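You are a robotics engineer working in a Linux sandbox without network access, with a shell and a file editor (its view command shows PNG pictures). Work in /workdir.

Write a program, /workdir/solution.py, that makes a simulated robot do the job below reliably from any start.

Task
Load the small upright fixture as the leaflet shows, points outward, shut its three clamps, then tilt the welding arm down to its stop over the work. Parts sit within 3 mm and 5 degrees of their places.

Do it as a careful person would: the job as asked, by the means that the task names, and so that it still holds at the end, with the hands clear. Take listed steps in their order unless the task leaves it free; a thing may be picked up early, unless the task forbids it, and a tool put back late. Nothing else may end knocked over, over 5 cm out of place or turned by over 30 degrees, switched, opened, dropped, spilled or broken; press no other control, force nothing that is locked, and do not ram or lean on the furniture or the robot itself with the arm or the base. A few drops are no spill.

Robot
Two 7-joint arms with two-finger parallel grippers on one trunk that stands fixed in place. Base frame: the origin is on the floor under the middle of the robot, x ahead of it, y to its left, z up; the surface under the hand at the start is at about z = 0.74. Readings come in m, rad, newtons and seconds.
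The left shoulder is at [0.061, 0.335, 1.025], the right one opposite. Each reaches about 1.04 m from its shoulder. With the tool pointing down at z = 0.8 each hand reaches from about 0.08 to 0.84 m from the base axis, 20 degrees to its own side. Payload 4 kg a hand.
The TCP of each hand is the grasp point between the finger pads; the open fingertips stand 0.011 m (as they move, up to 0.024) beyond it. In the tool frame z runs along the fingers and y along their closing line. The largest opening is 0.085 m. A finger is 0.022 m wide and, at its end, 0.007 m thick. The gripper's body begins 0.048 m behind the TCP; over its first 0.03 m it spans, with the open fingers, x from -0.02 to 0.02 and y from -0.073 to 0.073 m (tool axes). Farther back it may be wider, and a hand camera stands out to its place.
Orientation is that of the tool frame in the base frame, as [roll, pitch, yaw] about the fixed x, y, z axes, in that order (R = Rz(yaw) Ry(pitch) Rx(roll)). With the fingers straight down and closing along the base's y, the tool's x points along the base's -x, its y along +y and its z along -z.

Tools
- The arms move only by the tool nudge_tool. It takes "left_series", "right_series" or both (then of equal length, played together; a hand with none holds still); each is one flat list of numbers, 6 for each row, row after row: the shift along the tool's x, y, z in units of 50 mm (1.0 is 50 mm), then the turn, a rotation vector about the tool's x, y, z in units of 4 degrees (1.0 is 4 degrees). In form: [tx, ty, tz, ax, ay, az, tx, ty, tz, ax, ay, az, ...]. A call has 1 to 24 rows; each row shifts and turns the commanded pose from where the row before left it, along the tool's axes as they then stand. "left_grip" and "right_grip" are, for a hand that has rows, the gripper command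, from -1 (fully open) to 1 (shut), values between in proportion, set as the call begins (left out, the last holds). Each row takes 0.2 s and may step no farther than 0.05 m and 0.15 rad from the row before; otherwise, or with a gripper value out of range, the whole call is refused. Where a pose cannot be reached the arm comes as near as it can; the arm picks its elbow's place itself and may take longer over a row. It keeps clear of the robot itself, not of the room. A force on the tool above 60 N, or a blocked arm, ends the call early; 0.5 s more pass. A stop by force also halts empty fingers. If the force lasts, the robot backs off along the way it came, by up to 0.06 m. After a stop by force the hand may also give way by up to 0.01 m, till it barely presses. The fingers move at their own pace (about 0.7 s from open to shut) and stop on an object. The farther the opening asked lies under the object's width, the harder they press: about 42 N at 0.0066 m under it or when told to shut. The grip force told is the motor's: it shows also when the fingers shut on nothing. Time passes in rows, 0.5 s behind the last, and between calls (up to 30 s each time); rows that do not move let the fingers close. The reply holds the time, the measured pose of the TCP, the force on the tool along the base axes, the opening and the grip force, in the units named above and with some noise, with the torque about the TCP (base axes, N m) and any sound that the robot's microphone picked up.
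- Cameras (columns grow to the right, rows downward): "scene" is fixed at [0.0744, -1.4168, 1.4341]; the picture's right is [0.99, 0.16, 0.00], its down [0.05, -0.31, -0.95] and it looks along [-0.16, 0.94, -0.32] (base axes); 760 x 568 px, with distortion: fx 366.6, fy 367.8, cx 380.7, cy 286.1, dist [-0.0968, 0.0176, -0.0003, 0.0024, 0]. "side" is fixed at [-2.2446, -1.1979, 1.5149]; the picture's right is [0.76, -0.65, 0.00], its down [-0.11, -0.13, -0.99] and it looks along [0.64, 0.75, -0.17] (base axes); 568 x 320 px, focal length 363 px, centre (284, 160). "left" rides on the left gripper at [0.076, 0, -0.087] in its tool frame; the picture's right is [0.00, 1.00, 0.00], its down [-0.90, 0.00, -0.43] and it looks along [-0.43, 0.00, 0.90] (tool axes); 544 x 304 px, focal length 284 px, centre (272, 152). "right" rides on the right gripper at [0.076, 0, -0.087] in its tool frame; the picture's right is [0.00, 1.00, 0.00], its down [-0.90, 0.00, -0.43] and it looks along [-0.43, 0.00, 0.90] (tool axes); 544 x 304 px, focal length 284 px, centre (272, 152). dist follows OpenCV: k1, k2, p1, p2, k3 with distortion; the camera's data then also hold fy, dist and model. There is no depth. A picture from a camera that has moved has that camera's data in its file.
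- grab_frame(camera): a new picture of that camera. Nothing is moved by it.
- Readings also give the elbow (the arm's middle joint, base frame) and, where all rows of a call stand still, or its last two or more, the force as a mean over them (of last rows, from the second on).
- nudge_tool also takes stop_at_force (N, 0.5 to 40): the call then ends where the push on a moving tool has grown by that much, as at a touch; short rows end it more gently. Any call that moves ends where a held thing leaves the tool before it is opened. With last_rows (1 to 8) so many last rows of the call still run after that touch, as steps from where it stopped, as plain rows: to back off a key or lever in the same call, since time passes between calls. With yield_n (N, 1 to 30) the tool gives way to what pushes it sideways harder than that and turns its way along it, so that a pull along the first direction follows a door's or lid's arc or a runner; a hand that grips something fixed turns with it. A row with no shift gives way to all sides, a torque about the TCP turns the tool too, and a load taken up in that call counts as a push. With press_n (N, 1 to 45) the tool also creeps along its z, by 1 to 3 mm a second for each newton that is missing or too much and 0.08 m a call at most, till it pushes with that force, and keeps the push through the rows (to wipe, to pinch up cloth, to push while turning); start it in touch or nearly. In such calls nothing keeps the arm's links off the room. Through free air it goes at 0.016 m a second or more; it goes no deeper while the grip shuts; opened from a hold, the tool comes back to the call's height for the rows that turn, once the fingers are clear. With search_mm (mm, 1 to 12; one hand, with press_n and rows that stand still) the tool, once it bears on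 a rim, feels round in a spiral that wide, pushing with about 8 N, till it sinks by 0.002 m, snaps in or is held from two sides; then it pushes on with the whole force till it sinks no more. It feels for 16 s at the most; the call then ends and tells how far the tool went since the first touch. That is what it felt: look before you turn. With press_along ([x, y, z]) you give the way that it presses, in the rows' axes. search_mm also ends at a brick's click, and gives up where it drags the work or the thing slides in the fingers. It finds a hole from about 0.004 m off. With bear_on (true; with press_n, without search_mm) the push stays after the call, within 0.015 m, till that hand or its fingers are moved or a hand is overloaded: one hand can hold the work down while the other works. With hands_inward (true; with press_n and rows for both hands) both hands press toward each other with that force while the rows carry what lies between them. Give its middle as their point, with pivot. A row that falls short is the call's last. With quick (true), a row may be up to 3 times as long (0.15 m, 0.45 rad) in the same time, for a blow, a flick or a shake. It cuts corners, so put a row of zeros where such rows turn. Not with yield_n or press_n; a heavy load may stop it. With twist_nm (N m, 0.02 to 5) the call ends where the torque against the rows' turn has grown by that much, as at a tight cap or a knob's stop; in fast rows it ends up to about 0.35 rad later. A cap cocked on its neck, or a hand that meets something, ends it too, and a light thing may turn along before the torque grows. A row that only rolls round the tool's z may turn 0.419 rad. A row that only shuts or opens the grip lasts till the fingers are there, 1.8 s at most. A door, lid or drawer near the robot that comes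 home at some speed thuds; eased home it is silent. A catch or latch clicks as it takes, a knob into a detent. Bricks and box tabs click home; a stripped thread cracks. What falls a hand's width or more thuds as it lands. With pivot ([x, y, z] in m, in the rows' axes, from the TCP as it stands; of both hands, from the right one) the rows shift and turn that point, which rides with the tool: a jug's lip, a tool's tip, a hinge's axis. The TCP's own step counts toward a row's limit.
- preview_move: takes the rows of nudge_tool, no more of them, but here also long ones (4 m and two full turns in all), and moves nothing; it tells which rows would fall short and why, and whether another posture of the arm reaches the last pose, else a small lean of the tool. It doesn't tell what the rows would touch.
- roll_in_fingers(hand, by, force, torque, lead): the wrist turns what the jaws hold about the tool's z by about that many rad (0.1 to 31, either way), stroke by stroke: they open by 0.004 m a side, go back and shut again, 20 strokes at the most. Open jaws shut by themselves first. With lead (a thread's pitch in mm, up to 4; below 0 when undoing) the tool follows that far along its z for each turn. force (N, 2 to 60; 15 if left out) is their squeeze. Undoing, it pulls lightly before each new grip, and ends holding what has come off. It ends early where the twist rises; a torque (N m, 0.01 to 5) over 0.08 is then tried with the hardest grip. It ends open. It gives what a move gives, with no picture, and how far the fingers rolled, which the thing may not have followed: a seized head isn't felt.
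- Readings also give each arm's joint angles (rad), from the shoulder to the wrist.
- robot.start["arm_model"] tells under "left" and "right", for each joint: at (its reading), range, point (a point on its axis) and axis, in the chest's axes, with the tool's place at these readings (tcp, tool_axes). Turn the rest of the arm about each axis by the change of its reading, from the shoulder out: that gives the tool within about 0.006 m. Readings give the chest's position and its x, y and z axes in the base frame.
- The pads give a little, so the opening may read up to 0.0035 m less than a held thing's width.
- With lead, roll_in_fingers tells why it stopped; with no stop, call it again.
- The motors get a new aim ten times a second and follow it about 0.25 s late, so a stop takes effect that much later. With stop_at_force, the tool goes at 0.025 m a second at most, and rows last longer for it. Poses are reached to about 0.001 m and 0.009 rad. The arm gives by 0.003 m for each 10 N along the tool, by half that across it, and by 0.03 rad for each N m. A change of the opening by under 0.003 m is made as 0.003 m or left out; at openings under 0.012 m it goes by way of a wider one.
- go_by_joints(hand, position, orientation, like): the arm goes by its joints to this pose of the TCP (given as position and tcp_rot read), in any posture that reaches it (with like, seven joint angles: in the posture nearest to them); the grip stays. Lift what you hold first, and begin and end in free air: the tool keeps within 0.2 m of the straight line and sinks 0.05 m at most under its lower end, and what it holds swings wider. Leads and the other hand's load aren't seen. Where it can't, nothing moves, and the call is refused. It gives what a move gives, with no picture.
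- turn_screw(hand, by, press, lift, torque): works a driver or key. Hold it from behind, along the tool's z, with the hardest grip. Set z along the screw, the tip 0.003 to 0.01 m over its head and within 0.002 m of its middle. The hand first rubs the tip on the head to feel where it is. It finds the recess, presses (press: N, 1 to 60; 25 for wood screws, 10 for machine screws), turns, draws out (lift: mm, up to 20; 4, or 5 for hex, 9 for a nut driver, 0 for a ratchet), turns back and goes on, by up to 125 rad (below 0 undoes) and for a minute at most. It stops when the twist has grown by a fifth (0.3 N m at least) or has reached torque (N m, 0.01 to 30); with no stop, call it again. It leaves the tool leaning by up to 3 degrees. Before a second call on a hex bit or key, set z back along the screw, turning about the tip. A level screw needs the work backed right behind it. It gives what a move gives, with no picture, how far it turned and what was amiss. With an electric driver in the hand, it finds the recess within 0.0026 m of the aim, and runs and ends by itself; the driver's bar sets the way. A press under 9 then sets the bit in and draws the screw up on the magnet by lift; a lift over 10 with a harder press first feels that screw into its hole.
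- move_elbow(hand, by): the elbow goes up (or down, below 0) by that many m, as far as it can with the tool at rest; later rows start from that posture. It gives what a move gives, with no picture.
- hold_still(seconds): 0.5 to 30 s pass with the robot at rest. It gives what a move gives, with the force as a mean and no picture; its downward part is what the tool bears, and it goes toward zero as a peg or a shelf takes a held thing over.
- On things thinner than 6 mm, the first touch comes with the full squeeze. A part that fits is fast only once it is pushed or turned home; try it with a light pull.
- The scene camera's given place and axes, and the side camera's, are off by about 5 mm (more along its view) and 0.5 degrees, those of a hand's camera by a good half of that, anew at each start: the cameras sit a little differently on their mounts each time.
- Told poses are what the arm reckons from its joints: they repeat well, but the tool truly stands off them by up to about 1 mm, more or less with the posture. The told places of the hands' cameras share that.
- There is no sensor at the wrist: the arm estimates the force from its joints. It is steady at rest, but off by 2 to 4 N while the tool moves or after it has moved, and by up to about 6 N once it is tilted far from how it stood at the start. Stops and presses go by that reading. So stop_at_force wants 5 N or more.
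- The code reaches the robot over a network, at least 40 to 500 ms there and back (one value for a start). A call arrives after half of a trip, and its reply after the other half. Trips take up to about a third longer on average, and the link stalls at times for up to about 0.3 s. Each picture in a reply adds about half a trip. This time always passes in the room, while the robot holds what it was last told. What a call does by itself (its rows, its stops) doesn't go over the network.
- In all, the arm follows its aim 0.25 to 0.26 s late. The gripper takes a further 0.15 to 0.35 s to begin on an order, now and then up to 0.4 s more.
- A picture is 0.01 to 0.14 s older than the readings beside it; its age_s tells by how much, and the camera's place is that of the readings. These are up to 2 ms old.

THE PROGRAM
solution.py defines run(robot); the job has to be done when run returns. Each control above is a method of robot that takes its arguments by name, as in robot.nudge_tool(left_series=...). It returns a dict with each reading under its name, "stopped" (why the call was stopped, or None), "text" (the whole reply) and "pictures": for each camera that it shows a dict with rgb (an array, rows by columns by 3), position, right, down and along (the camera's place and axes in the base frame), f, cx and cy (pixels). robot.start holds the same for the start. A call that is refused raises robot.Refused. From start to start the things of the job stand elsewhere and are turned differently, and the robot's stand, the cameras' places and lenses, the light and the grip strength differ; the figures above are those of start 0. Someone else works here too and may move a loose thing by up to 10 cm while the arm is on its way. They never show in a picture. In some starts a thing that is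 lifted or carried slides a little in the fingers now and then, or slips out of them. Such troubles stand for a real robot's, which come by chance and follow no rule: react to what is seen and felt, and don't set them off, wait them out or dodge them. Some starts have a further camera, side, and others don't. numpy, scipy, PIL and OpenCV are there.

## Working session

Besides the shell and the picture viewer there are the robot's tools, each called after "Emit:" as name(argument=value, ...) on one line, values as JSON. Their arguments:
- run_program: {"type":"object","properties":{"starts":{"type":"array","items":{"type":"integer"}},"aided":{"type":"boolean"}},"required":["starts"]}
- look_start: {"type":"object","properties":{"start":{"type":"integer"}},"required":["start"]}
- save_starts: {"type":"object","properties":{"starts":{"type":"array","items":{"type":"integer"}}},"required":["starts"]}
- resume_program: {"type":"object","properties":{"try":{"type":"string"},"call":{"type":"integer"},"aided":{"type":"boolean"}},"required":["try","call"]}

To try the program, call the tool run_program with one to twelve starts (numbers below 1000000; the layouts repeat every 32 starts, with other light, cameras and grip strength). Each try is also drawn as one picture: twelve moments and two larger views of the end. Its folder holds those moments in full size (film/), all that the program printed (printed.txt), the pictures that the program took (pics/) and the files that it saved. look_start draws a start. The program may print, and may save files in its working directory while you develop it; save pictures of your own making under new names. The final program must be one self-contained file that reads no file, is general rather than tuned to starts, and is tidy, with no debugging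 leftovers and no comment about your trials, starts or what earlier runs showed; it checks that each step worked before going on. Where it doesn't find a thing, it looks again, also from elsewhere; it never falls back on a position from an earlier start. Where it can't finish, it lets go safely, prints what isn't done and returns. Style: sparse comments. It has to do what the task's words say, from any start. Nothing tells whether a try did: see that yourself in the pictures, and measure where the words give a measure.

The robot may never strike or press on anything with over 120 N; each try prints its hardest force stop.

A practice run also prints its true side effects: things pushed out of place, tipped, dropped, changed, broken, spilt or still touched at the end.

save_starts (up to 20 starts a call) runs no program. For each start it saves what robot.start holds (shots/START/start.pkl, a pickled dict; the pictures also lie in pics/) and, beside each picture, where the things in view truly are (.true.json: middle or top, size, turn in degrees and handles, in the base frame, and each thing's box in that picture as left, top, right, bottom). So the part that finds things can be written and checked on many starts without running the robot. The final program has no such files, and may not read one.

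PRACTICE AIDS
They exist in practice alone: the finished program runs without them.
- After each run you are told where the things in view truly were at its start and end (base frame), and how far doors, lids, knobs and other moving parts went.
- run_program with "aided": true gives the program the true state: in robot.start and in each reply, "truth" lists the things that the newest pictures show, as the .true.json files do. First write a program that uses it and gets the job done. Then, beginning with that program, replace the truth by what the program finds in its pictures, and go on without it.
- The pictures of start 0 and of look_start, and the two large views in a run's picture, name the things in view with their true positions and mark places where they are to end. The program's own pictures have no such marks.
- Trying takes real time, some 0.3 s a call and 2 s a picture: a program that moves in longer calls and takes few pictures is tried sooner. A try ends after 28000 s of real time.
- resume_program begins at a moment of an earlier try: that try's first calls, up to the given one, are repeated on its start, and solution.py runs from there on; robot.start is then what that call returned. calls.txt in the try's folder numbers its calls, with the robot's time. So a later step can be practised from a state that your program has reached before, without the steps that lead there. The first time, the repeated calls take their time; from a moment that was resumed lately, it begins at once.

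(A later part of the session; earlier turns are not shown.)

Emit:
run_program(starts=[3,5,12,15], aided=true)

```text
start 3: the program crashed; ended at 752 s after 423 calls; force stops 0; side effects: stand foot1 is still touched; picture: runs/010_start3/film.png
truly, at the start (base frame, m): spigot foot middle [0.354, -0.252, 0.751], turned 50.0 degrees; pointed upright middle [0.398, 0.162, 0.752], turned -87.0 degrees; spigot foot middle [0.578, -0.215, 0.751], turned -45.0 degrees; pointed upright middle [0.444, 0.241, 0.752], turned -98.0 degrees; short cross tube middle [0.324, -0.004, 0.75], turned 82.0 degrees; right fixture clamp plunger middle [0.436, -0.162, 0.892], slid to 0.0121 (shut -0.001, open 0.014); left fixture clamp plunger middle [0.436, 0.073, 0.892], slid to 0.0121 (shut -0.001, open 0.014); left fixture clamp lever middle [0.395, 0.089, 0.892], turned to 98.0 degrees (shut 0.0, open 98.0); right fixture clamp lever middle [0.395, -0.179, 0.892], turned to 98.0 degrees (shut 0.0, open 98.0); welding arm middle [0.559, -0.037, 0.932], turned to 0.0 degrees (shut 0.0, open 50.0); middle fixture clamp lever middle [0.376, -0.045, 0.862], turned to 98.0 degrees (shut 0.0, open 98.0); middle fixture clamp plunger middle [0.392, -0.045, 0.822], slid to 0.0121 (shut -0.001, open 0.014); leaflet middle [0.794, -0.045, 1.013], turned -90.0 degrees; clamp bridge middle [0.415, 0.338, 0.748], turned -90.0 degrees; star nut middle [0.535, 0.33, 0.751], turned -90.0 degrees; clamp bridge middle [0.415, 0.395, 0.748], turned -90.0 degrees
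truly, at the end (base frame, m): spigot foot middle [0.435, -0.12, 0.781], turned 90.0 degrees; pointed upright middle [0.398, 0.162, 0.752], turned -87.0 degrees; spigot foot middle [0.4, 0.066, 0.923], turned 90.0 degrees; pointed upright middle [0.444, 0.241, 0.752], turned -98.0 degrees; short cross tube middle [0.324, -0.004, 0.75], turned 82.0 degrees; left fixture clamp lever middle [0.393, 0.095, 0.892], turned to 88.5 degrees (shut 0.0, open 98.0); middle fixture clamp lever middle [0.376, -0.045, 0.862], turned to 98.0 degrees (shut 0.0, open 98.0); middle fixture clamp plunger middle [0.392, -0.045, 0.822], slid to 0.0121 (shut -0.001, open 0.014); welding arm middle [0.559, -0.037, 0.932], turned to 0.0 degrees (shut 0.0, open 50.0); right fixture clamp lever middle [0.395, -0.179, 0.892], turned to 98.0 degrees (shut 0.0, open 98.0); clamp bridge middle [0.415, 0.338, 0.748], turned -90.0 degrees; star nut middle [0.535, 0.33, 0.751], turned -90.0 degrees; clamp bridge middle [0.415, 0.395, 0.748], turned -90.0 degrees; leaflet middle [0.794, -0.045, 1.013], turned -90.0 degrees; star nut middle [0.535, 0.395, 0.751], turned -90.0 degrees
truly, parts that move: right fixture clamp plunger slides from -1 (shut) to 14 (open) mm: 12.1 at the start, 12.1 to 12.1 on the way, 12.1 at the end; left fixture clamp plunger slides from -1 (shut) to 14 (open) mm: 12.1 at the start, 12.1 to 12.1 on the way, 12.1 at the end; left fixture clamp lever turns from 0 (shut) to 98 (open) degrees: 98 at the start, 88.5 to 98 on the way, 88.5 at the end; right fixture clamp lever turns from 0 (shut) to 98 (open) degrees: 98 at the start, 98 to 98 on the way, 98 at the end; welding arm turns from 0 (shut) to 50 (open) degrees: 0 at the start, 0 to 0 on the way, 0 at the end; middle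 fixture clamp lever turns from 0 (shut) to 98 (open) degrees: 98 at the start, 98 to 98 on the way, 98 at the end; middle fixture clamp plunger slides from -1 (shut) to 14 (open) mm: 12.1 at the start, 12.1 to 12.1 on the way, 12.1 at the end
Traceback (most recent call last):
  File "solution.py", line 1663, in run
    Job(robot).work()
    ~~~~~~~~~~~~~~~^^
  File "solution.py", line 1654, in work
    self.shut(lever)
    ~~~~~~~~~^^^^^^^
  File "solution.py", line 1600, in shut
    arm.go(path[1:2], step=5, touch=10)
    ~~~~~~^^^^^^^^^^^^^^^^^^^^^^^^^^^^^
  File "solution.py", line 527, in go
    raise Setback(trouble)
<run_path>.Setback: stopped in row 4 (right hand): the force on the tool changed by as much as was asked; the commanded pose now lies on the row's line, as far along as the tool got

start 5: the program crashed; ended at 1439 s after 714 calls; force stops 0; side effects: stand post1 is still touched; picture: runs/010_start5/film.png
truly, at the start (base frame, m): spigot foot middle [0.377, -0.25, 0.751], turned -27.0 degrees; pointed upright middle [0.497, 0.128, 0.752], turned -90.0 degrees; spigot foot middle [0.675, -0.32, 0.751], turned -111.0 degrees; pointed upright middle [0.439, 0.215, 0.752], turned -92.0 degrees; short cross tube middle [0.381, -0.011, 0.75], turned -99.0 degrees; right fixture clamp lever middle [0.445, -0.229, 0.892], turned to 98.0 degrees (shut 0.0, open 98.0); right fixture clamp plunger middle [0.486, -0.212, 0.892], slid to 0.0121 (shut -0.001, open 0.014); left fixture clamp lever middle [0.445, 0.039, 0.892], turned to 98.0 degrees (shut 0.0, open 98.0); left fixture clamp plunger middle [0.486, 0.023, 0.892], slid to 0.0121 (shut -0.001, open 0.014); welding arm middle [0.609, -0.087, 0.932], turned to 0.0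 degrees (shut 0.0, open 50.0); middle fixture clamp lever middle [0.426, -0.095, 0.862], turned to 98.0 degrees (shut 0.0, open 98.0); middle fixture clamp plunger middle [0.442, -0.095, 0.822], slid to 0.0121 (shut -0.001, open 0.014); clamp bridge middle [0.465, 0.288, 0.748], turned -90.0 degrees; star nut middle [0.585, 0.28, 0.751], turned -90.0 degrees; clamp bridge middle [0.465, 0.345, 0.748], turned -90.0 degrees; leaflet middle [0.844, -0.095, 1.013], turned -90.0 degrees
truly, at the end (base frame, m): spigot foot middle [0.485, -0.17, 0.781], turned 0.0 degrees; pointed upright middle [0.356, -0.169, 0.755], turned 89.0 degrees; spigot foot middle [0.485, -0.019, 0.781], turned 180.0 degrees; pointed upright middle [0.486, 0.327, 1.276], turned 107.0 degrees; short cross tube middle [0.384, -0.012, 0.75], turned -101.0 degrees
truly, parts that move: right fixture clamp lever turns from 0 (shut) to 98 (open) degrees: 98 at the start, 98 to 98 on the way, 98 at the end; right fixture clamp plunger slides from -1 (shut) to 14 (open) mm: 12.1 at the start, 12.1 to 12.1 on the way, 12.1 at the end; left fixture clamp lever turns from 0 (shut) to 98 (open) degrees: 98 at the start, -0 to 98 on the way, -0 at the end; left fixture clamp plunger slides from -1 (shut) to 14 (open) mm: 12.1 at the start, -0 to 12.1 on the way, 0 at the end; welding arm turns from 0 (shut) to 50 (open) degrees: 0 at the start, 0 to 0 on the way, 0 at the end; middle fixture clamp lever turns from 0 (shut) to 98 (open) degrees: 98 at the start, 98 to 98 on the way, 98 at the end; middle fixture clamp plunger slides from -1 (shut) to 14 (open) mm: 12.1 at the start, 12.1 to 12.1 on the way, 12.1 at the end
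Traceback (most recent call last):
  File "solution.py", line 489, in call
    reply = getattr(self.robot, control)(**arguments)
Refused: it found no way there; nothing moved

During handling of the above exception, another exception occurred:

Traceback (most recent call last):
  File "solution.py", line 1663, in run
    Job(robot).work()
    ~~~~~~~~~~~~~~~^^
  File "solution.py", line 1654, in work
    self.shut(lever)
    ~~~~~~~~~^^^^^^^
  File "solution.py", line 1606, in shut
    self.look(arm, lever.grip(lever.angle), 250, like=arm.tool, but=lever)
    ~~~~~~~~~^^^^^^^^^^^^^^^^^^^^^^^^^^^^^^^^^^^^^^^^^^^^^^^^^^^^^^^^^^^^^
  File "solution.py", line 1133, in look
    self.travel(arm, [tool], then)
    ~~~~~~~~~~~^^^^^^^^^^^^^^^^^^^
  File "solution.py", line 852, in travel
    self.arrive(arm, path, then)
    ~~~~~~~~~~~^^^^^^^^^^^^^^^^^
  File "solution.py", line 863, in arrive
    if self.change_posture(arm, ahead, postures):
       ~~~~~~~~~~~~~~~~~~~^^^^^^^^^^^^^^^^^^^^^^
  File "solution.py", line 907, in change_posture
    arm.swing(stop)
    ~~~~~~~~~^^^^^^
  File "solution.py", line 537, in swing
    reply = self.call('go_by_joints', hand=self.name, position=(pose[:3, 3] / 1000).tolist(), like=q.tolist(),
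  File "solution.py", line 491, in call
    raise Setback(f'{control} was refused: {refusal}')
<run_path>.Setback: go_by_joints was refused: it found no way there; nothing moved

start 12: the program crashed; ended at 1119 s after 592 calls; force stops 0; side effects: stand post0 is still touched; picture: runs/010_start12/film.png
truly, at the start (base frame, m): spigot foot middle [0.336, -0.132, 0.751], turned 35.0 degrees; pointed upright middle [0.511, 0.222, 0.752], turned -104.0 degrees; spigot foot middle [0.473, -0.239, 0.751], turned -12.0 degrees; pointed upright middle [0.422, 0.32, 0.752], turned -83.0 degrees; short cross tube middle [0.342, 0.129, 0.75], turned 81.0 degrees; right fixture clamp plunger middle [0.436, -0.112, 0.892], slid to 0.0121 (shut -0.001, open 0.014); right fixture clamp lever middle [0.395, -0.129, 0.892], turned to 98.0 degrees (shut 0.0, open 98.0); welding arm middle [0.559, 0.013, 0.932], turned to 0.0 degrees (shut 0.0, open 50.0); left fixture clamp lever middle [0.395, 0.139, 0.892], turned to 98.0 degrees (shut 0.0, open 98.0); middle fixture clamp lever middle [0.376, 0.005, 0.862], turned to 98.0 degrees (shut 0.0, open 98.0); left fixture clamp plunger middle [0.436, 0.123, 0.892], slid to 0.0121 (shut -0.001, open 0.014); middle fixture clamp plunger middle [0.392, 0.005, 0.822], slid to 0.0121 (shut -0.001, open 0.014); leaflet middle [0.794, 0.005, 1.013], turned -90.0 degrees; clamp bridge middle [0.415, 0.388, 0.748], turned -90.0 degrees; star nut middle [0.535, 0.38, 0.751], turned -90.0 degrees; clamp bridge middle [0.415, 0.445, 0.748], turned -90.0 degrees
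truly, at the end (base frame, m): spigot foot middle [0.435, -0.07, 0.781], turned 90.0 degrees; pointed upright middle [0.409, 0.112, 0.869], turned -90.0 degrees; spigot foot middle [0.434, 0.08, 0.781], turned 0.0 degrees; pointed upright middle [0.434, -0.071, 0.868], turned 90.0 degrees; short cross tube middle [0.342, 0.129, 0.75], turned 81.0 degrees; left fixture clamp lever middle [0.395, 0.139, 0.892], turned to 98.0 degrees (shut 0.0, open 98.0); middle fixture clamp lever middle [0.376, 0.005, 0.862], turned to 98.0 degrees (shut 0.0, open 98.0); middle fixture clamp plunger middle [0.392, 0.005, 0.822], slid to 0.0121 (shut -0.001, open 0.014); welding arm middle [0.559, 0.013, 0.932], turned to 0.0 degrees (shut 0.0, open 50.0); right fixture clamp lever middle [0.395, -0.129, 0.892], turned to 98.0 degrees (shut 0.0, open 98.0); clamp bridge middle [0.415, 0.388, 0.748], turned -90.0 degrees; star nut middle [0.535, 0.38, 0.751], turned -90.0 degrees; clamp bridge middle [0.415, 0.445, 0.748], turned -90.0 degrees; star nut middle [0.535, 0.445, 0.751], turned -90.0 degrees; leaflet middle [0.794, 0.005, 1.013], turned -90.0 degrees
truly, parts that move: right fixture clamp plunger slides from -1 (shut) to 14 (open) mm: 12.1 at the start, 12.1 to 12.1 on the way, 12.1 at the end; right fixture clamp lever turns from 0 (shut) to 98 (open) degrees: 98 at the start, 98 to 98 on the way, 98 at the end; welding arm turns from 0 (shut) to 50 (open) degrees: 0 at the start, 0 to 0 on the way, 0 at the end; left fixture clamp lever turns from 0 (shut) to 98 (open) degrees: 98 at the start, 98 to 98 on the way, 98 at the end; middle fixture clamp lever turns from 0 (shut) to 98 (open) degrees: 98 at the start, 98 to 98 on the way, 98 at the end; left fixture clamp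 plunger slides from -1 (shut) to 14 (open) mm: 12.1 at the start, 12.1 to 12.1 on the way, 12.1 at the end; middle fixture clamp plunger slides from -1 (shut) to 14 (open) mm: 12.1 at the start, 12.1 to 12.1 on the way, 12.1 at the end
Traceback (most recent call last):
  File "solution.py", line 1663, in run
    Job(robot).work()
    ~~~~~~~~~~~~~~~^^
  File "solution.py", line 1654, in work
    self.shut(lever)
    ~~~~~~~~~^^^^^^^
  File "solution.py", line 1600, in shut
    arm.go(path[1:2], step=5, touch=10)
    ~~~~~~^^^^^^^^^^^^^^^^^^^^^^^^^^^^^
  File "solution.py", line 527, in go
    raise Setback(trouble)
<run_path>.Setback: stopped in row 4 (left hand): the force on the tool changed by as much as was asked; the commanded pose now lies on the row's line, as far along as the tool got

start 15: the program ran to its end; ended at 752 s after 383 calls; force stops 0; side effects: none; picture: runs/010_start15/film.png
truly, at the start (base frame, m): spigot foot middle [0.33, -0.252, 0.751], turned 68.0 degrees; pointed upright middle [0.422, 0.071, 0.752], turned -79.0 degrees; spigot foot middle [0.346, -0.363, 0.751], turned -150.0 degrees; pointed upright middle [0.499, 0.168, 0.752], turned -101.0 degrees; short cross tube middle [0.326, -0.093, 0.75], turned 72.0 degrees; right fixture clamp lever middle [0.395, -0.279, 0.892], turned to 98.0 degrees (shut 0.0, open 98.0); right fixture clamp plunger middle [0.436, -0.262, 0.892], slid to 0.0121 (shut -0.001, open 0.014); left fixture clamp plunger middle [0.436, -0.027, 0.892], slid to 0.0121 (shut -0.001, open 0.014); left fixture clamp lever middle [0.395, -0.011, 0.892], turned to 98.0 degrees (shut 0.0, open 98.0); middle fixture clamp lever middle [0.376, -0.145, 0.862], turned to 98.0 degrees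 (shut 0.0, open 98.0); welding arm middle [0.559, -0.137, 0.932], turned to 0.0 degrees (shut 0.0, open 50.0); middle fixture clamp plunger middle [0.392, -0.145, 0.822], slid to 0.0121 (shut -0.001, open 0.014); leaflet middle [0.794, -0.145, 1.013], turned -90.0 degrees; star nut middle [0.535, 0.23, 0.751], turned -90.0 degrees; clamp bridge middle [0.415, 0.238, 0.748], turned -90.0 degrees
truly, at the end (base frame, m): spigot foot middle [0.435, -0.22, 0.781], turned 90.0 degrees; pointed upright middle [0.422, 0.071, 0.752], turned -79.0 degrees; spigot foot middle [0.435, -0.069, 0.781], turned -90.0 degrees; pointed upright middle [0.435, -0.07, 0.869], turned -90.0 degrees; short cross tube middle [0.432, -0.144, 0.82], turned 90.0 degrees; locating peg middle [0.355, 0.685, 0.772], turned -90.0 degrees
truly, parts that move: right fixture clamp lever turns from 0 (shut) to 98 (open) degrees: 98 at the start, -0 to 98 on the way, -0 at the end; right fixture clamp plunger slides from -1 (shut) to 14 (open) mm: 12.1 at the start, 0 to 12.1 on the way, 0 at the end; left fixture clamp plunger slides from -1 (shut) to 14 (open) mm: 12.1 at the start, 0 to 12.1 on the way, 0 at the end; left fixture clamp lever turns from 0 (shut) to 98 (open) degrees: 98 at the start, -0 to 98 on the way, -0 at the end; middle fixture clamp lever turns from 0 (shut) to 98 (open) degrees: 98 at the start, -0 to 98 on the way, -0 at the end; welding arm turns from 0 (shut) to 50 (open) degrees: 0 at the start, 0 to 49.8 on the way, 49.8 at the end; middle fixture clamp plunger slides from -1 (shut) to 14 (open) mm: 12.1 at the start, 0 to 12.1 on the way, 0 at the end
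```

```bash
cd /workdir; ls; wc -l dev/src/*.py dev/*.py; ls runs | tail -20
```

```text
dev
pics
runs
shots
solution.py
start0
   152 dev/src/10_geom.py
    88 dev/src/20_model.py
    74 dev/src/25_parts.py
   194 dev/src/30_arm.py
   176 dev/src/40_see.py
   222 dev/src/50_plan.py
   153 dev/src/60_watch.py
   165 dev/src/65_look.py
   262 dev/src/70_handle.py
   122 dev/src/80_job.py
    35 dev/base0.py
    99 dev/base1.py
    15 dev/build.py
    25 dev/carve.py
    86 dev/fake.py
    49 dev/fingfit.py
   104 dev/fit0.py
    22 dev/fixfit.py
    38 dev/hook.py
    44 dev/kin0.py
     8 dev/lay.py
    15 dev/mont.py
    28 dev/off.py
    23 dev/partfit.py
    11 dev/shots.py
    26 dev/show.py
     3 dev/sub.py
    12 dev/t1.py
    32 dev/t2.py
    49 dev/t3.py
    15 dev/t4.py
    22 dev/t5.py
    16 dev/t6.py
     9 dev/t7.py
    14 dev/t8.py
    21 dev/tri.py
    21 dev/truthutil.py
  2450 total
003_start0
004_start0
005_start0
006_start0
007_start0
008_start0
009_start17
010_start12
010_start15
010_start3
010_start5
```

```bash
cd /workdir; cat dev/src/10_geom.py dev/src/20_model.py dev/src/25_parts.py
```

```text
"""Loads the upright fixture, shuts its clamps and tilts the welding arm down.

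Lengths are in mm, angles in degrees, poses are 4 x 4 matrices. The world frame is the fixture's:
origin on the bench between the nests, x toward the welding arm, y to the left, z up.
"""
import heapq
import itertools
from collections import namedtuple
from contextlib import suppress
from functools import lru_cache

import cv2
import numpy as np
from numpy.linalg import inv, norm
from scipy.spatial import ConvexHull
from scipy.spatial.transform import Rotation


class Setback(Exception):
    """A step did not work out; the job goes on from what a new look shows."""


class Lost(Setback):
    """A part is not where it was thought to be."""

    def __init__(self, part, how='is not where it was'):
        super().__init__(f'the {part.kind.name} {how}')
        self.part = part


class NoWay(Setback):
    """No motion was found for a step; nothing has been touched."""


# ---------------------------------------------------------------- geometry

CORNERS = np.array(list(itertools.product((-1., 1.), repeat=3)))


def unit(v):
    return v / np.maximum(norm(v, axis=-1, keepdims=True), 1e-9)


def frame(axes, origin=(0, 0, 0)):
    pose = np.eye(4)
    pose[:3, :3], pose[:3, 3] = axes, origin
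    return pose


def shift(x=0., y=0., z=0.):
    return frame(np.eye(3), (x, y, z))


def twist(v):
    return frame(cv2.Rodrigues(np.radians(np.array(v[3:6], float)))[0], v[:3])


def turn(x=0., y=0., z=0.):
    return twist((0, 0, 0, x, y, z))


def about(point, rotation):
    return shift(*point) @ rotation @ inv(shift(*point))


def change(a, b):
    """Shift and rotation vector from pose a to pose b, in a's axes."""
    d = inv(a) @ b
    return np.r_[d[:3, 3], Rotation.from_matrix(d[:3, :3]).as_rotvec(degrees=True)]


def apart(a, b):
    d = change(a, b)
    return norm(d[:3]), norm(d[3:])


def carry(pose, points):
    return np.asarray(points, float) @ pose[:3, :3].T + pose[:3, 3]


def dense(path, step, angle):
    """The poses along a path, at most step and angle apart."""
    poses = [path[0]]
    for a, b in zip(path, path[1:]):
        d = change(a, b)
        n = max(1, int(np.ceil(max(norm(d[:3]) / step, norm(d[3:]) / angle) - 1e-6)))
        poses += [a @ twist(d * k / n) for k in range(1, n + 1)]
    return np.array(poses)


def straightened(path):
    """A path without the poses at which it just goes on as before."""
    bends = [b for a, b, c in zip(path, path[1:], path[2:]) if norm(change(a, b) - change(b, c)) > 0.01]
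    return path[:1] + bends + path[1:][-1:]


def box(x0, x1, y0, y1, z0, z1):
    """A box is the matrix that maps the cube CORNERS onto it."""
    low, high = np.array([x0, y0, z0]), np.array([x1, y1, z1])
    return frame(np.diag(np.abs(high - low) / 2), (low + high) / 2)


def rod(a, b, wide, thick=None):
    a, b = np.asarray(a, float), np.asarray(b, float)
    side = unit(np.cross(b - a, (1, 1e-4, 1e-3)))
    rods = np.zeros(a.shape[:-1] + (4, 4))
    rods[..., :3, :] = np.stack([np.cross(side, unit(b - a)) * wide, side * (thick or wide),
                                 (b - a) / 2, (a + b) / 2], -1)
    rods[..., 3, 3] = 1
    return rods


def gaps(boxes, others, reach):
    """For each row of boxes, its least separation from the others, capped at reach."""
    flat = boxes.reshape(-1, 4, 4)
    size, other_size = np.abs(flat[:, :3, :3]).sum(2) + reach, np.abs(others[:, :3, :3]).sum(2)
    near = np.ones((len(flat), len(others)), bool)
    for k in range(3):
        near &= np.abs(flat[:, k, 3, None] - others[:, k, 3]) < size[:, k, None] + other_size[:, k]
    i, j = np.nonzero(near)
    a, b = flat[i, :3, :3], others[j, :3, :3]
    u, v = unit(a.transpose(0, 2, 1)), unit(b.transpose(0, 2, 1))
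    axes = unit(np.concatenate([u, v, np.cross(u[:, :, None], v[:, None]).reshape(-1, 9, 3) + 1e-7], 1))
    between = np.abs(axes @ (flat[i, :3, 3:] - others[j, :3, 3:]))[..., 0]
    least = np.full(len(flat), float(reach))
    np.minimum.at(least, i, (between - np.abs(axes @ a).sum(2) - np.abs(axes @ b).sum(2)).max(1))
    return least.reshape(len(boxes), -1).min(1)


def hidden(points, eye, boxes, skin=0.8):
    """Which points the boxes, shrunk by skin, hide from the eye."""
    to_cube = inv(boxes)
    start = np.einsum('bij,pj->pbi', to_cube[:, :3, :3], points) + to_cube[:, :3, 3]
    ray = to_cube[:, :3, :3] @ eye + to_cube[:, :3, 3] - start + 1e-9
    half = np.maximum(1 - skin / norm(boxes[:, :3, :3], axis=1), 0.2)
    a, b = (-half - start) / ray, (half - start) / ray
    return (np.minimum(a, b).max(2).clip(0, None) < np.maximum(a, b).min(2).clip(None, 1)).any(1)


def edges_of(vertices, outline=True):
    """A convex solid's edges: two ends, two face normals, and whether each shows as an outline and as a crease."""
    vertices = np.array(vertices, float)
    hull = ConvexHull(vertices)
    normals = hull.equations[:, :3]
    return np.array([[*vertices[np.intersect1d(hull.simplices[i], hull.simplices[j])], normals[i], normals[j],
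                      (outline, normals[i] @ normals[j] < 0.5, 0)]
                     for i in range(len(normals)) for j in hull.neighbors[i]
                     if j < i and normals[i] @ normals[j] < 0.999])


def box_edges(boxes):
    return np.concatenate([edges_of(carry(b, CORNERS)) for b in boxes])
# ---------------------------------------------------------------- the hand

DOWN = turn(y=180)
OPEN = 85.


def tip(width):
    """How far the fingertips stand beyond the TCP at an opening."""
    return 23.9 - 0.93 * (56.94 - np.sqrt(57.15 ** 2 - (width / 2 - 4.9) ** 2))


@lru_cache(None)
def hand_boxes(width):
    t, h, k = tip(width), width / 2, width / OPEN
    finger = [box(-11, 11, h, h + 7.5, t - 38, t), box(-11, 11, h, h + 14, t - 38, t - 6),
              box(-14, 14, h, h + 22, t - 55, t - 38), rod((0, h + 8, t - 45), (0, 13, -80), 20, 6),
              rod((0, h + 17 + 6 * k, t - 48), (0, 55 + 11 * k, -66 - 20 * k), 14, 8)]
    body = [box(-20, 20, -44, 44, -100, -48), box(-52, -30, -19, 19, -117, -80),
            box(35, 66, -6, 6, -122, -98), rod((73.1, 0, -86), (84.8, 0, -106.8), 13.5, 15),
            box(35, 73, -46, 46, -160, -134), box(-25, 25, -55, 55, -195, -155)]
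    wrist = [turn(z=a) @ box(-41, 41, -17, 17, -300, -92) for a in (0, 45, 90, 135)]
    return np.array(finger + [turn(z=180) @ b for b in finger] + body + wrist)


# ---------------------------------------------------------------- the fixture

MIRROR = np.diag([1., -1, 1, 1])
NEST_Y, NEST_Z = 75.2, 29.8


def both(boxes):
    return list(boxes) + [MIRROR @ b for b in boxes]


BARS = both([shift(y=NEST_Y) @ turn(z=a) @ box(26.2, 32.2, -18, 18, NEST_Z, 33.2) for a in (0, 90, 180, 270)])
STOPS = both([box(9, 18.9, 57.3, 62.35, 124.5, 178.8)]) + [box(8.4, 18.3, -27.9, 27.9, 69, 84.5)]
PLATES = both([box(-32, 32, NEST_Y - 32, NEST_Y + 32, 25, NEST_Z), box(13.6, 19, 57.4, 167.7, 124.5, 178.4),
               box(19.9, 40.7, 125.2, 145.05, 6.7, 178.3)]) + [
    box(-39.7, 54.9, -169.9, 169.9, 0, 6.7), box(-89.6, 19, -27.5, 27.5, 64, 69),
    box(56, 155.3, -30.1, 54.8, 0, 5.9)]
FITTINGS = both([box(-8, 14, 114, 158, 143, 161), box(10, 14, 114, 130, 136, 168), box(-4, 6, 99, 114, 147, 157),
                 box(-12, 12, NEST_Y - 12, NEST_Y + 12, 6.7, 25)]) + [
    box(-84, -41, -9, 9, 69, 92), box(-56, -41, -16, 16, 69, 73), box(-41, -23.5, -5, 5, 77, 87), box(-46, -20, -12, 12, 6.7, 64),
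    box(105, 145, -14, 44, 5.9, 102)]
FIXTURE = np.array(BARS + STOPS + PLATES + FITTINGS)
FIXTURE_EDGES = box_edges(BARS + STOPS + PLATES)
BENCH = box(-900, 900, -1200, 1200, -100, 0)
BENCH_TOP = (-178, 420, -296, 470)
LEAFLETS = np.array([box(248, 600, -222, 222, 108, 147), rod((286, 0, 120), (480, 0, 386), 40, 222),
                     box(270, 900, 250, 1200, 0, 330), *both([box(245, 600, 194, 222, 0, 110)])])


def on_bench(points):
    return ((points[..., :2] > BENCH_TOP[::2]) & (points[..., :2] < BENCH_TOP[1::2])).all(-1)


class Lever:
    """A handle that swings about the z axis of its hinge; its x axis points to the grip when it is open."""

    def __init__(self, name, hinge, radius, travel, boxes):
        self.name, self.hinge, self.radius, self.travel = name, hinge, radius, travel
        self.shape, self.angle = np.array(boxes), 0.

    def pose(self, angle):
        return self.hinge @ turn(z=angle)

    def grip(self, angle):
        return carry(self.pose(angle), (self.radius, 0, 0))

    def boxes(self):
        return self.pose(self.angle) @ self.shape


def clamp_levers():
    shape = [box(0, 30, -4.5, 4.5, -3.5, 3.5), box(29, 61, -5, 5, -5, 5), box(35, 55, -7, 7, -7, 7)]
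    left = shift(-3.5, 148.5, 152) @ turn(z=201.7) @ turn(x=180)
    right = shift(-3.5, -148.5, 152) @ turn(z=158.3)
    middle = shift(-73.5, 0, 87) @ turn(x=90) @ turn(z=67.6)
    return [Lever(name + ' clamp', hinge, 45, 98, shape)
            for name, hinge in (('left', left), ('right', right), ('middle', middle))]


def welding_arm():
    hinge = shift(125, 8, 85) @ turn(x=90) @ turn(z=90)
    shape = [box(116, 134, -1, 17, 85, 245), box(108, 142, -9, 25, 236, 270), box(114, 136, -3, 19, 268, 317),
             rod((112, -1, 242), (52, -51, 188), 11), rod((135, 15, 250), (172, 38, 272), 11),
             rod((172, 40, 272), (150, 42, 90), 12)]
    return Lever('welding arm', hinge, 208, 50, inv(hinge) @ np.array(shape))
# ---------------------------------------------------------------- the parts

class Kind:
    """A part's shape, its symmetries, the ways it can rest on the bench and the ways to take hold of it."""

    def __init__(self, name, width, solids, boxes, symmetries, rests, grasps, core=None):
        self.name, self.width, self.solids = name, width, [np.array(s, float) for s in solids]
        self.edges = np.concatenate([edges_of(s) for s in solids])
        if core is not None:
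            creases = edges_of(core, outline=False)
            self.edges = np.concatenate([self.edges, creases[norm(creases[:, 0] - creases[:, 1], axis=1) > 50]])
        self.points = np.concatenate(self.solids)
        self.middle = (self.points.min(0) + self.points.max(0)) / 2
        self.boxes, self.symmetries, self.rests = np.array(boxes), symmetries, rests
        self.grasps = [(cost, pose @ shift(z=-tip(width))) for cost, pose in grasps]


class Part:
    def __init__(self, kind, pose):
        self.kind, self.pose, self.slot, self.sure = kind, pose, None, False

    @property
    def middle(self):
        return carry(self.pose, self.kind.middle)

    def boxes(self):
        return self.pose @ self.kind.boxes


def square(half, z):
    return [(a * half, b * half, z) for a in (-1, 1) for b in (-1, 1)]


def rounded(half, cut):
    return [(a * u, b * v) for a in (-1, 1) for b in (-1, 1) for u, v in {(half, half - cut), (half - cut, half)}]


def corner_rise(lean):
    """How far the middle of a leaning fingertip stands above its lowest corner."""
    return 11 * abs(np.sin(np.radians(lean)))


def foot_kind():
    grasps = [(max(-lean, 2.5 * lean) / 100, shift(lean / 8, 0, 6.8 + corner_rise(lean)) @ turn(y=-lean) @ DOWN)
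              for lean in (-50, -45, -40, -32, -22, -11, 0, 11, 22, 32, 40, 45, 50)]
    return Kind('foot', 18.4, [square(25, 0) + square(25, 5), square(9.2, 5) + square(9.2, 18.7) + square(7, 22)],
                [box(-25, 25, -25, 25, 0, 5), box(-9.2, 9.2, -9.2, 9.2, 5, 22)],
                [turn(z=a) for a in (0, 90, 180, 270)], [np.eye(4)], grasps)


def upright_kind():
    solid, core = ([(x, y, z) for x, y in section for z in (0, 172.5 + y)] for section in (rounded(12.5, 1.6), rounded(11.7, 0)))
    grasps = [(abs(lean) / 60, turn(z=a) @ shift(lean / 8 - 6, 0, 138) @ turn(y=-lean) @ DOWN)
              for a in (0, 180) for lean in (0, 12, 24)]
    for a, lean, z, flip in itertools.product((0, 90, 180, 270), (50, 62, 75, 90), (55, 80, 105, 130, 146), (0, 180)):
        grasps.append((abs(z - 105) / 60 + abs(lean - 62) / 80 + flip / 600, turn(z=a)
                       @ shift(10 - corner_rise(90 - lean), 0, z) @ turn(y=-lean) @ DOWN @ turn(z=flip)))
    lying = [turn(z=b) @ shift(-86, 0, 12.5) @ turn(y=90) @ turn(z=a) for a in (0, 180, 90, 270) for b in (0, 180)]
    return Kind('upright', 25, [solid], [box(-12.5, 12.5, -12.5, 12.5, 0, 160), box(-12.5, 12.5, -5, 12.5, 160, 173),
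                                         box(-12.5, 12.5, 4, 12.5, 173, 185)], [np.eye(4)], lying, grasps, core)


def cross_kind():
    solid, core = ([(x, y, z) for x, z in section for y in (-62, 62)] for section in (rounded(10, 1.4), rounded(9.3, 0)))
    grasps = [(abs(y) / 100 + abs(lean) / 60 + (z > -5) * 0.2,
               shift(0, y, z + corner_rise(lean)) @ turn(x=lean) @ turn(z=90) @ DOWN)
              for y in (-50, -40, -32, -24, 0, 24, 36, 50) for lean in (-30, -15, -8, 0, 8, 15, 30) for z in (-7.5, -2)]
    return Kind('cross tube', 20, [solid], [box(-10, 10, -62, 62, -10, 10)],
                [turn(y=a) @ turn(z=b) for a in (0, 90, 180, 270) for b in (0, 180)],
                [shift(z=10) @ turn(z=90)], grasps, core)


FOOT, UPRIGHT, CROSS = foot_kind(), upright_kind(), cross_kind()
PAD_EDGES = box_edges(both([box(-9.3, 9.3, 42.55, 43.9, -26.3, 10.6), box(-11, 11, 43.85, 49.5, -25.4, 8.3)]))
```

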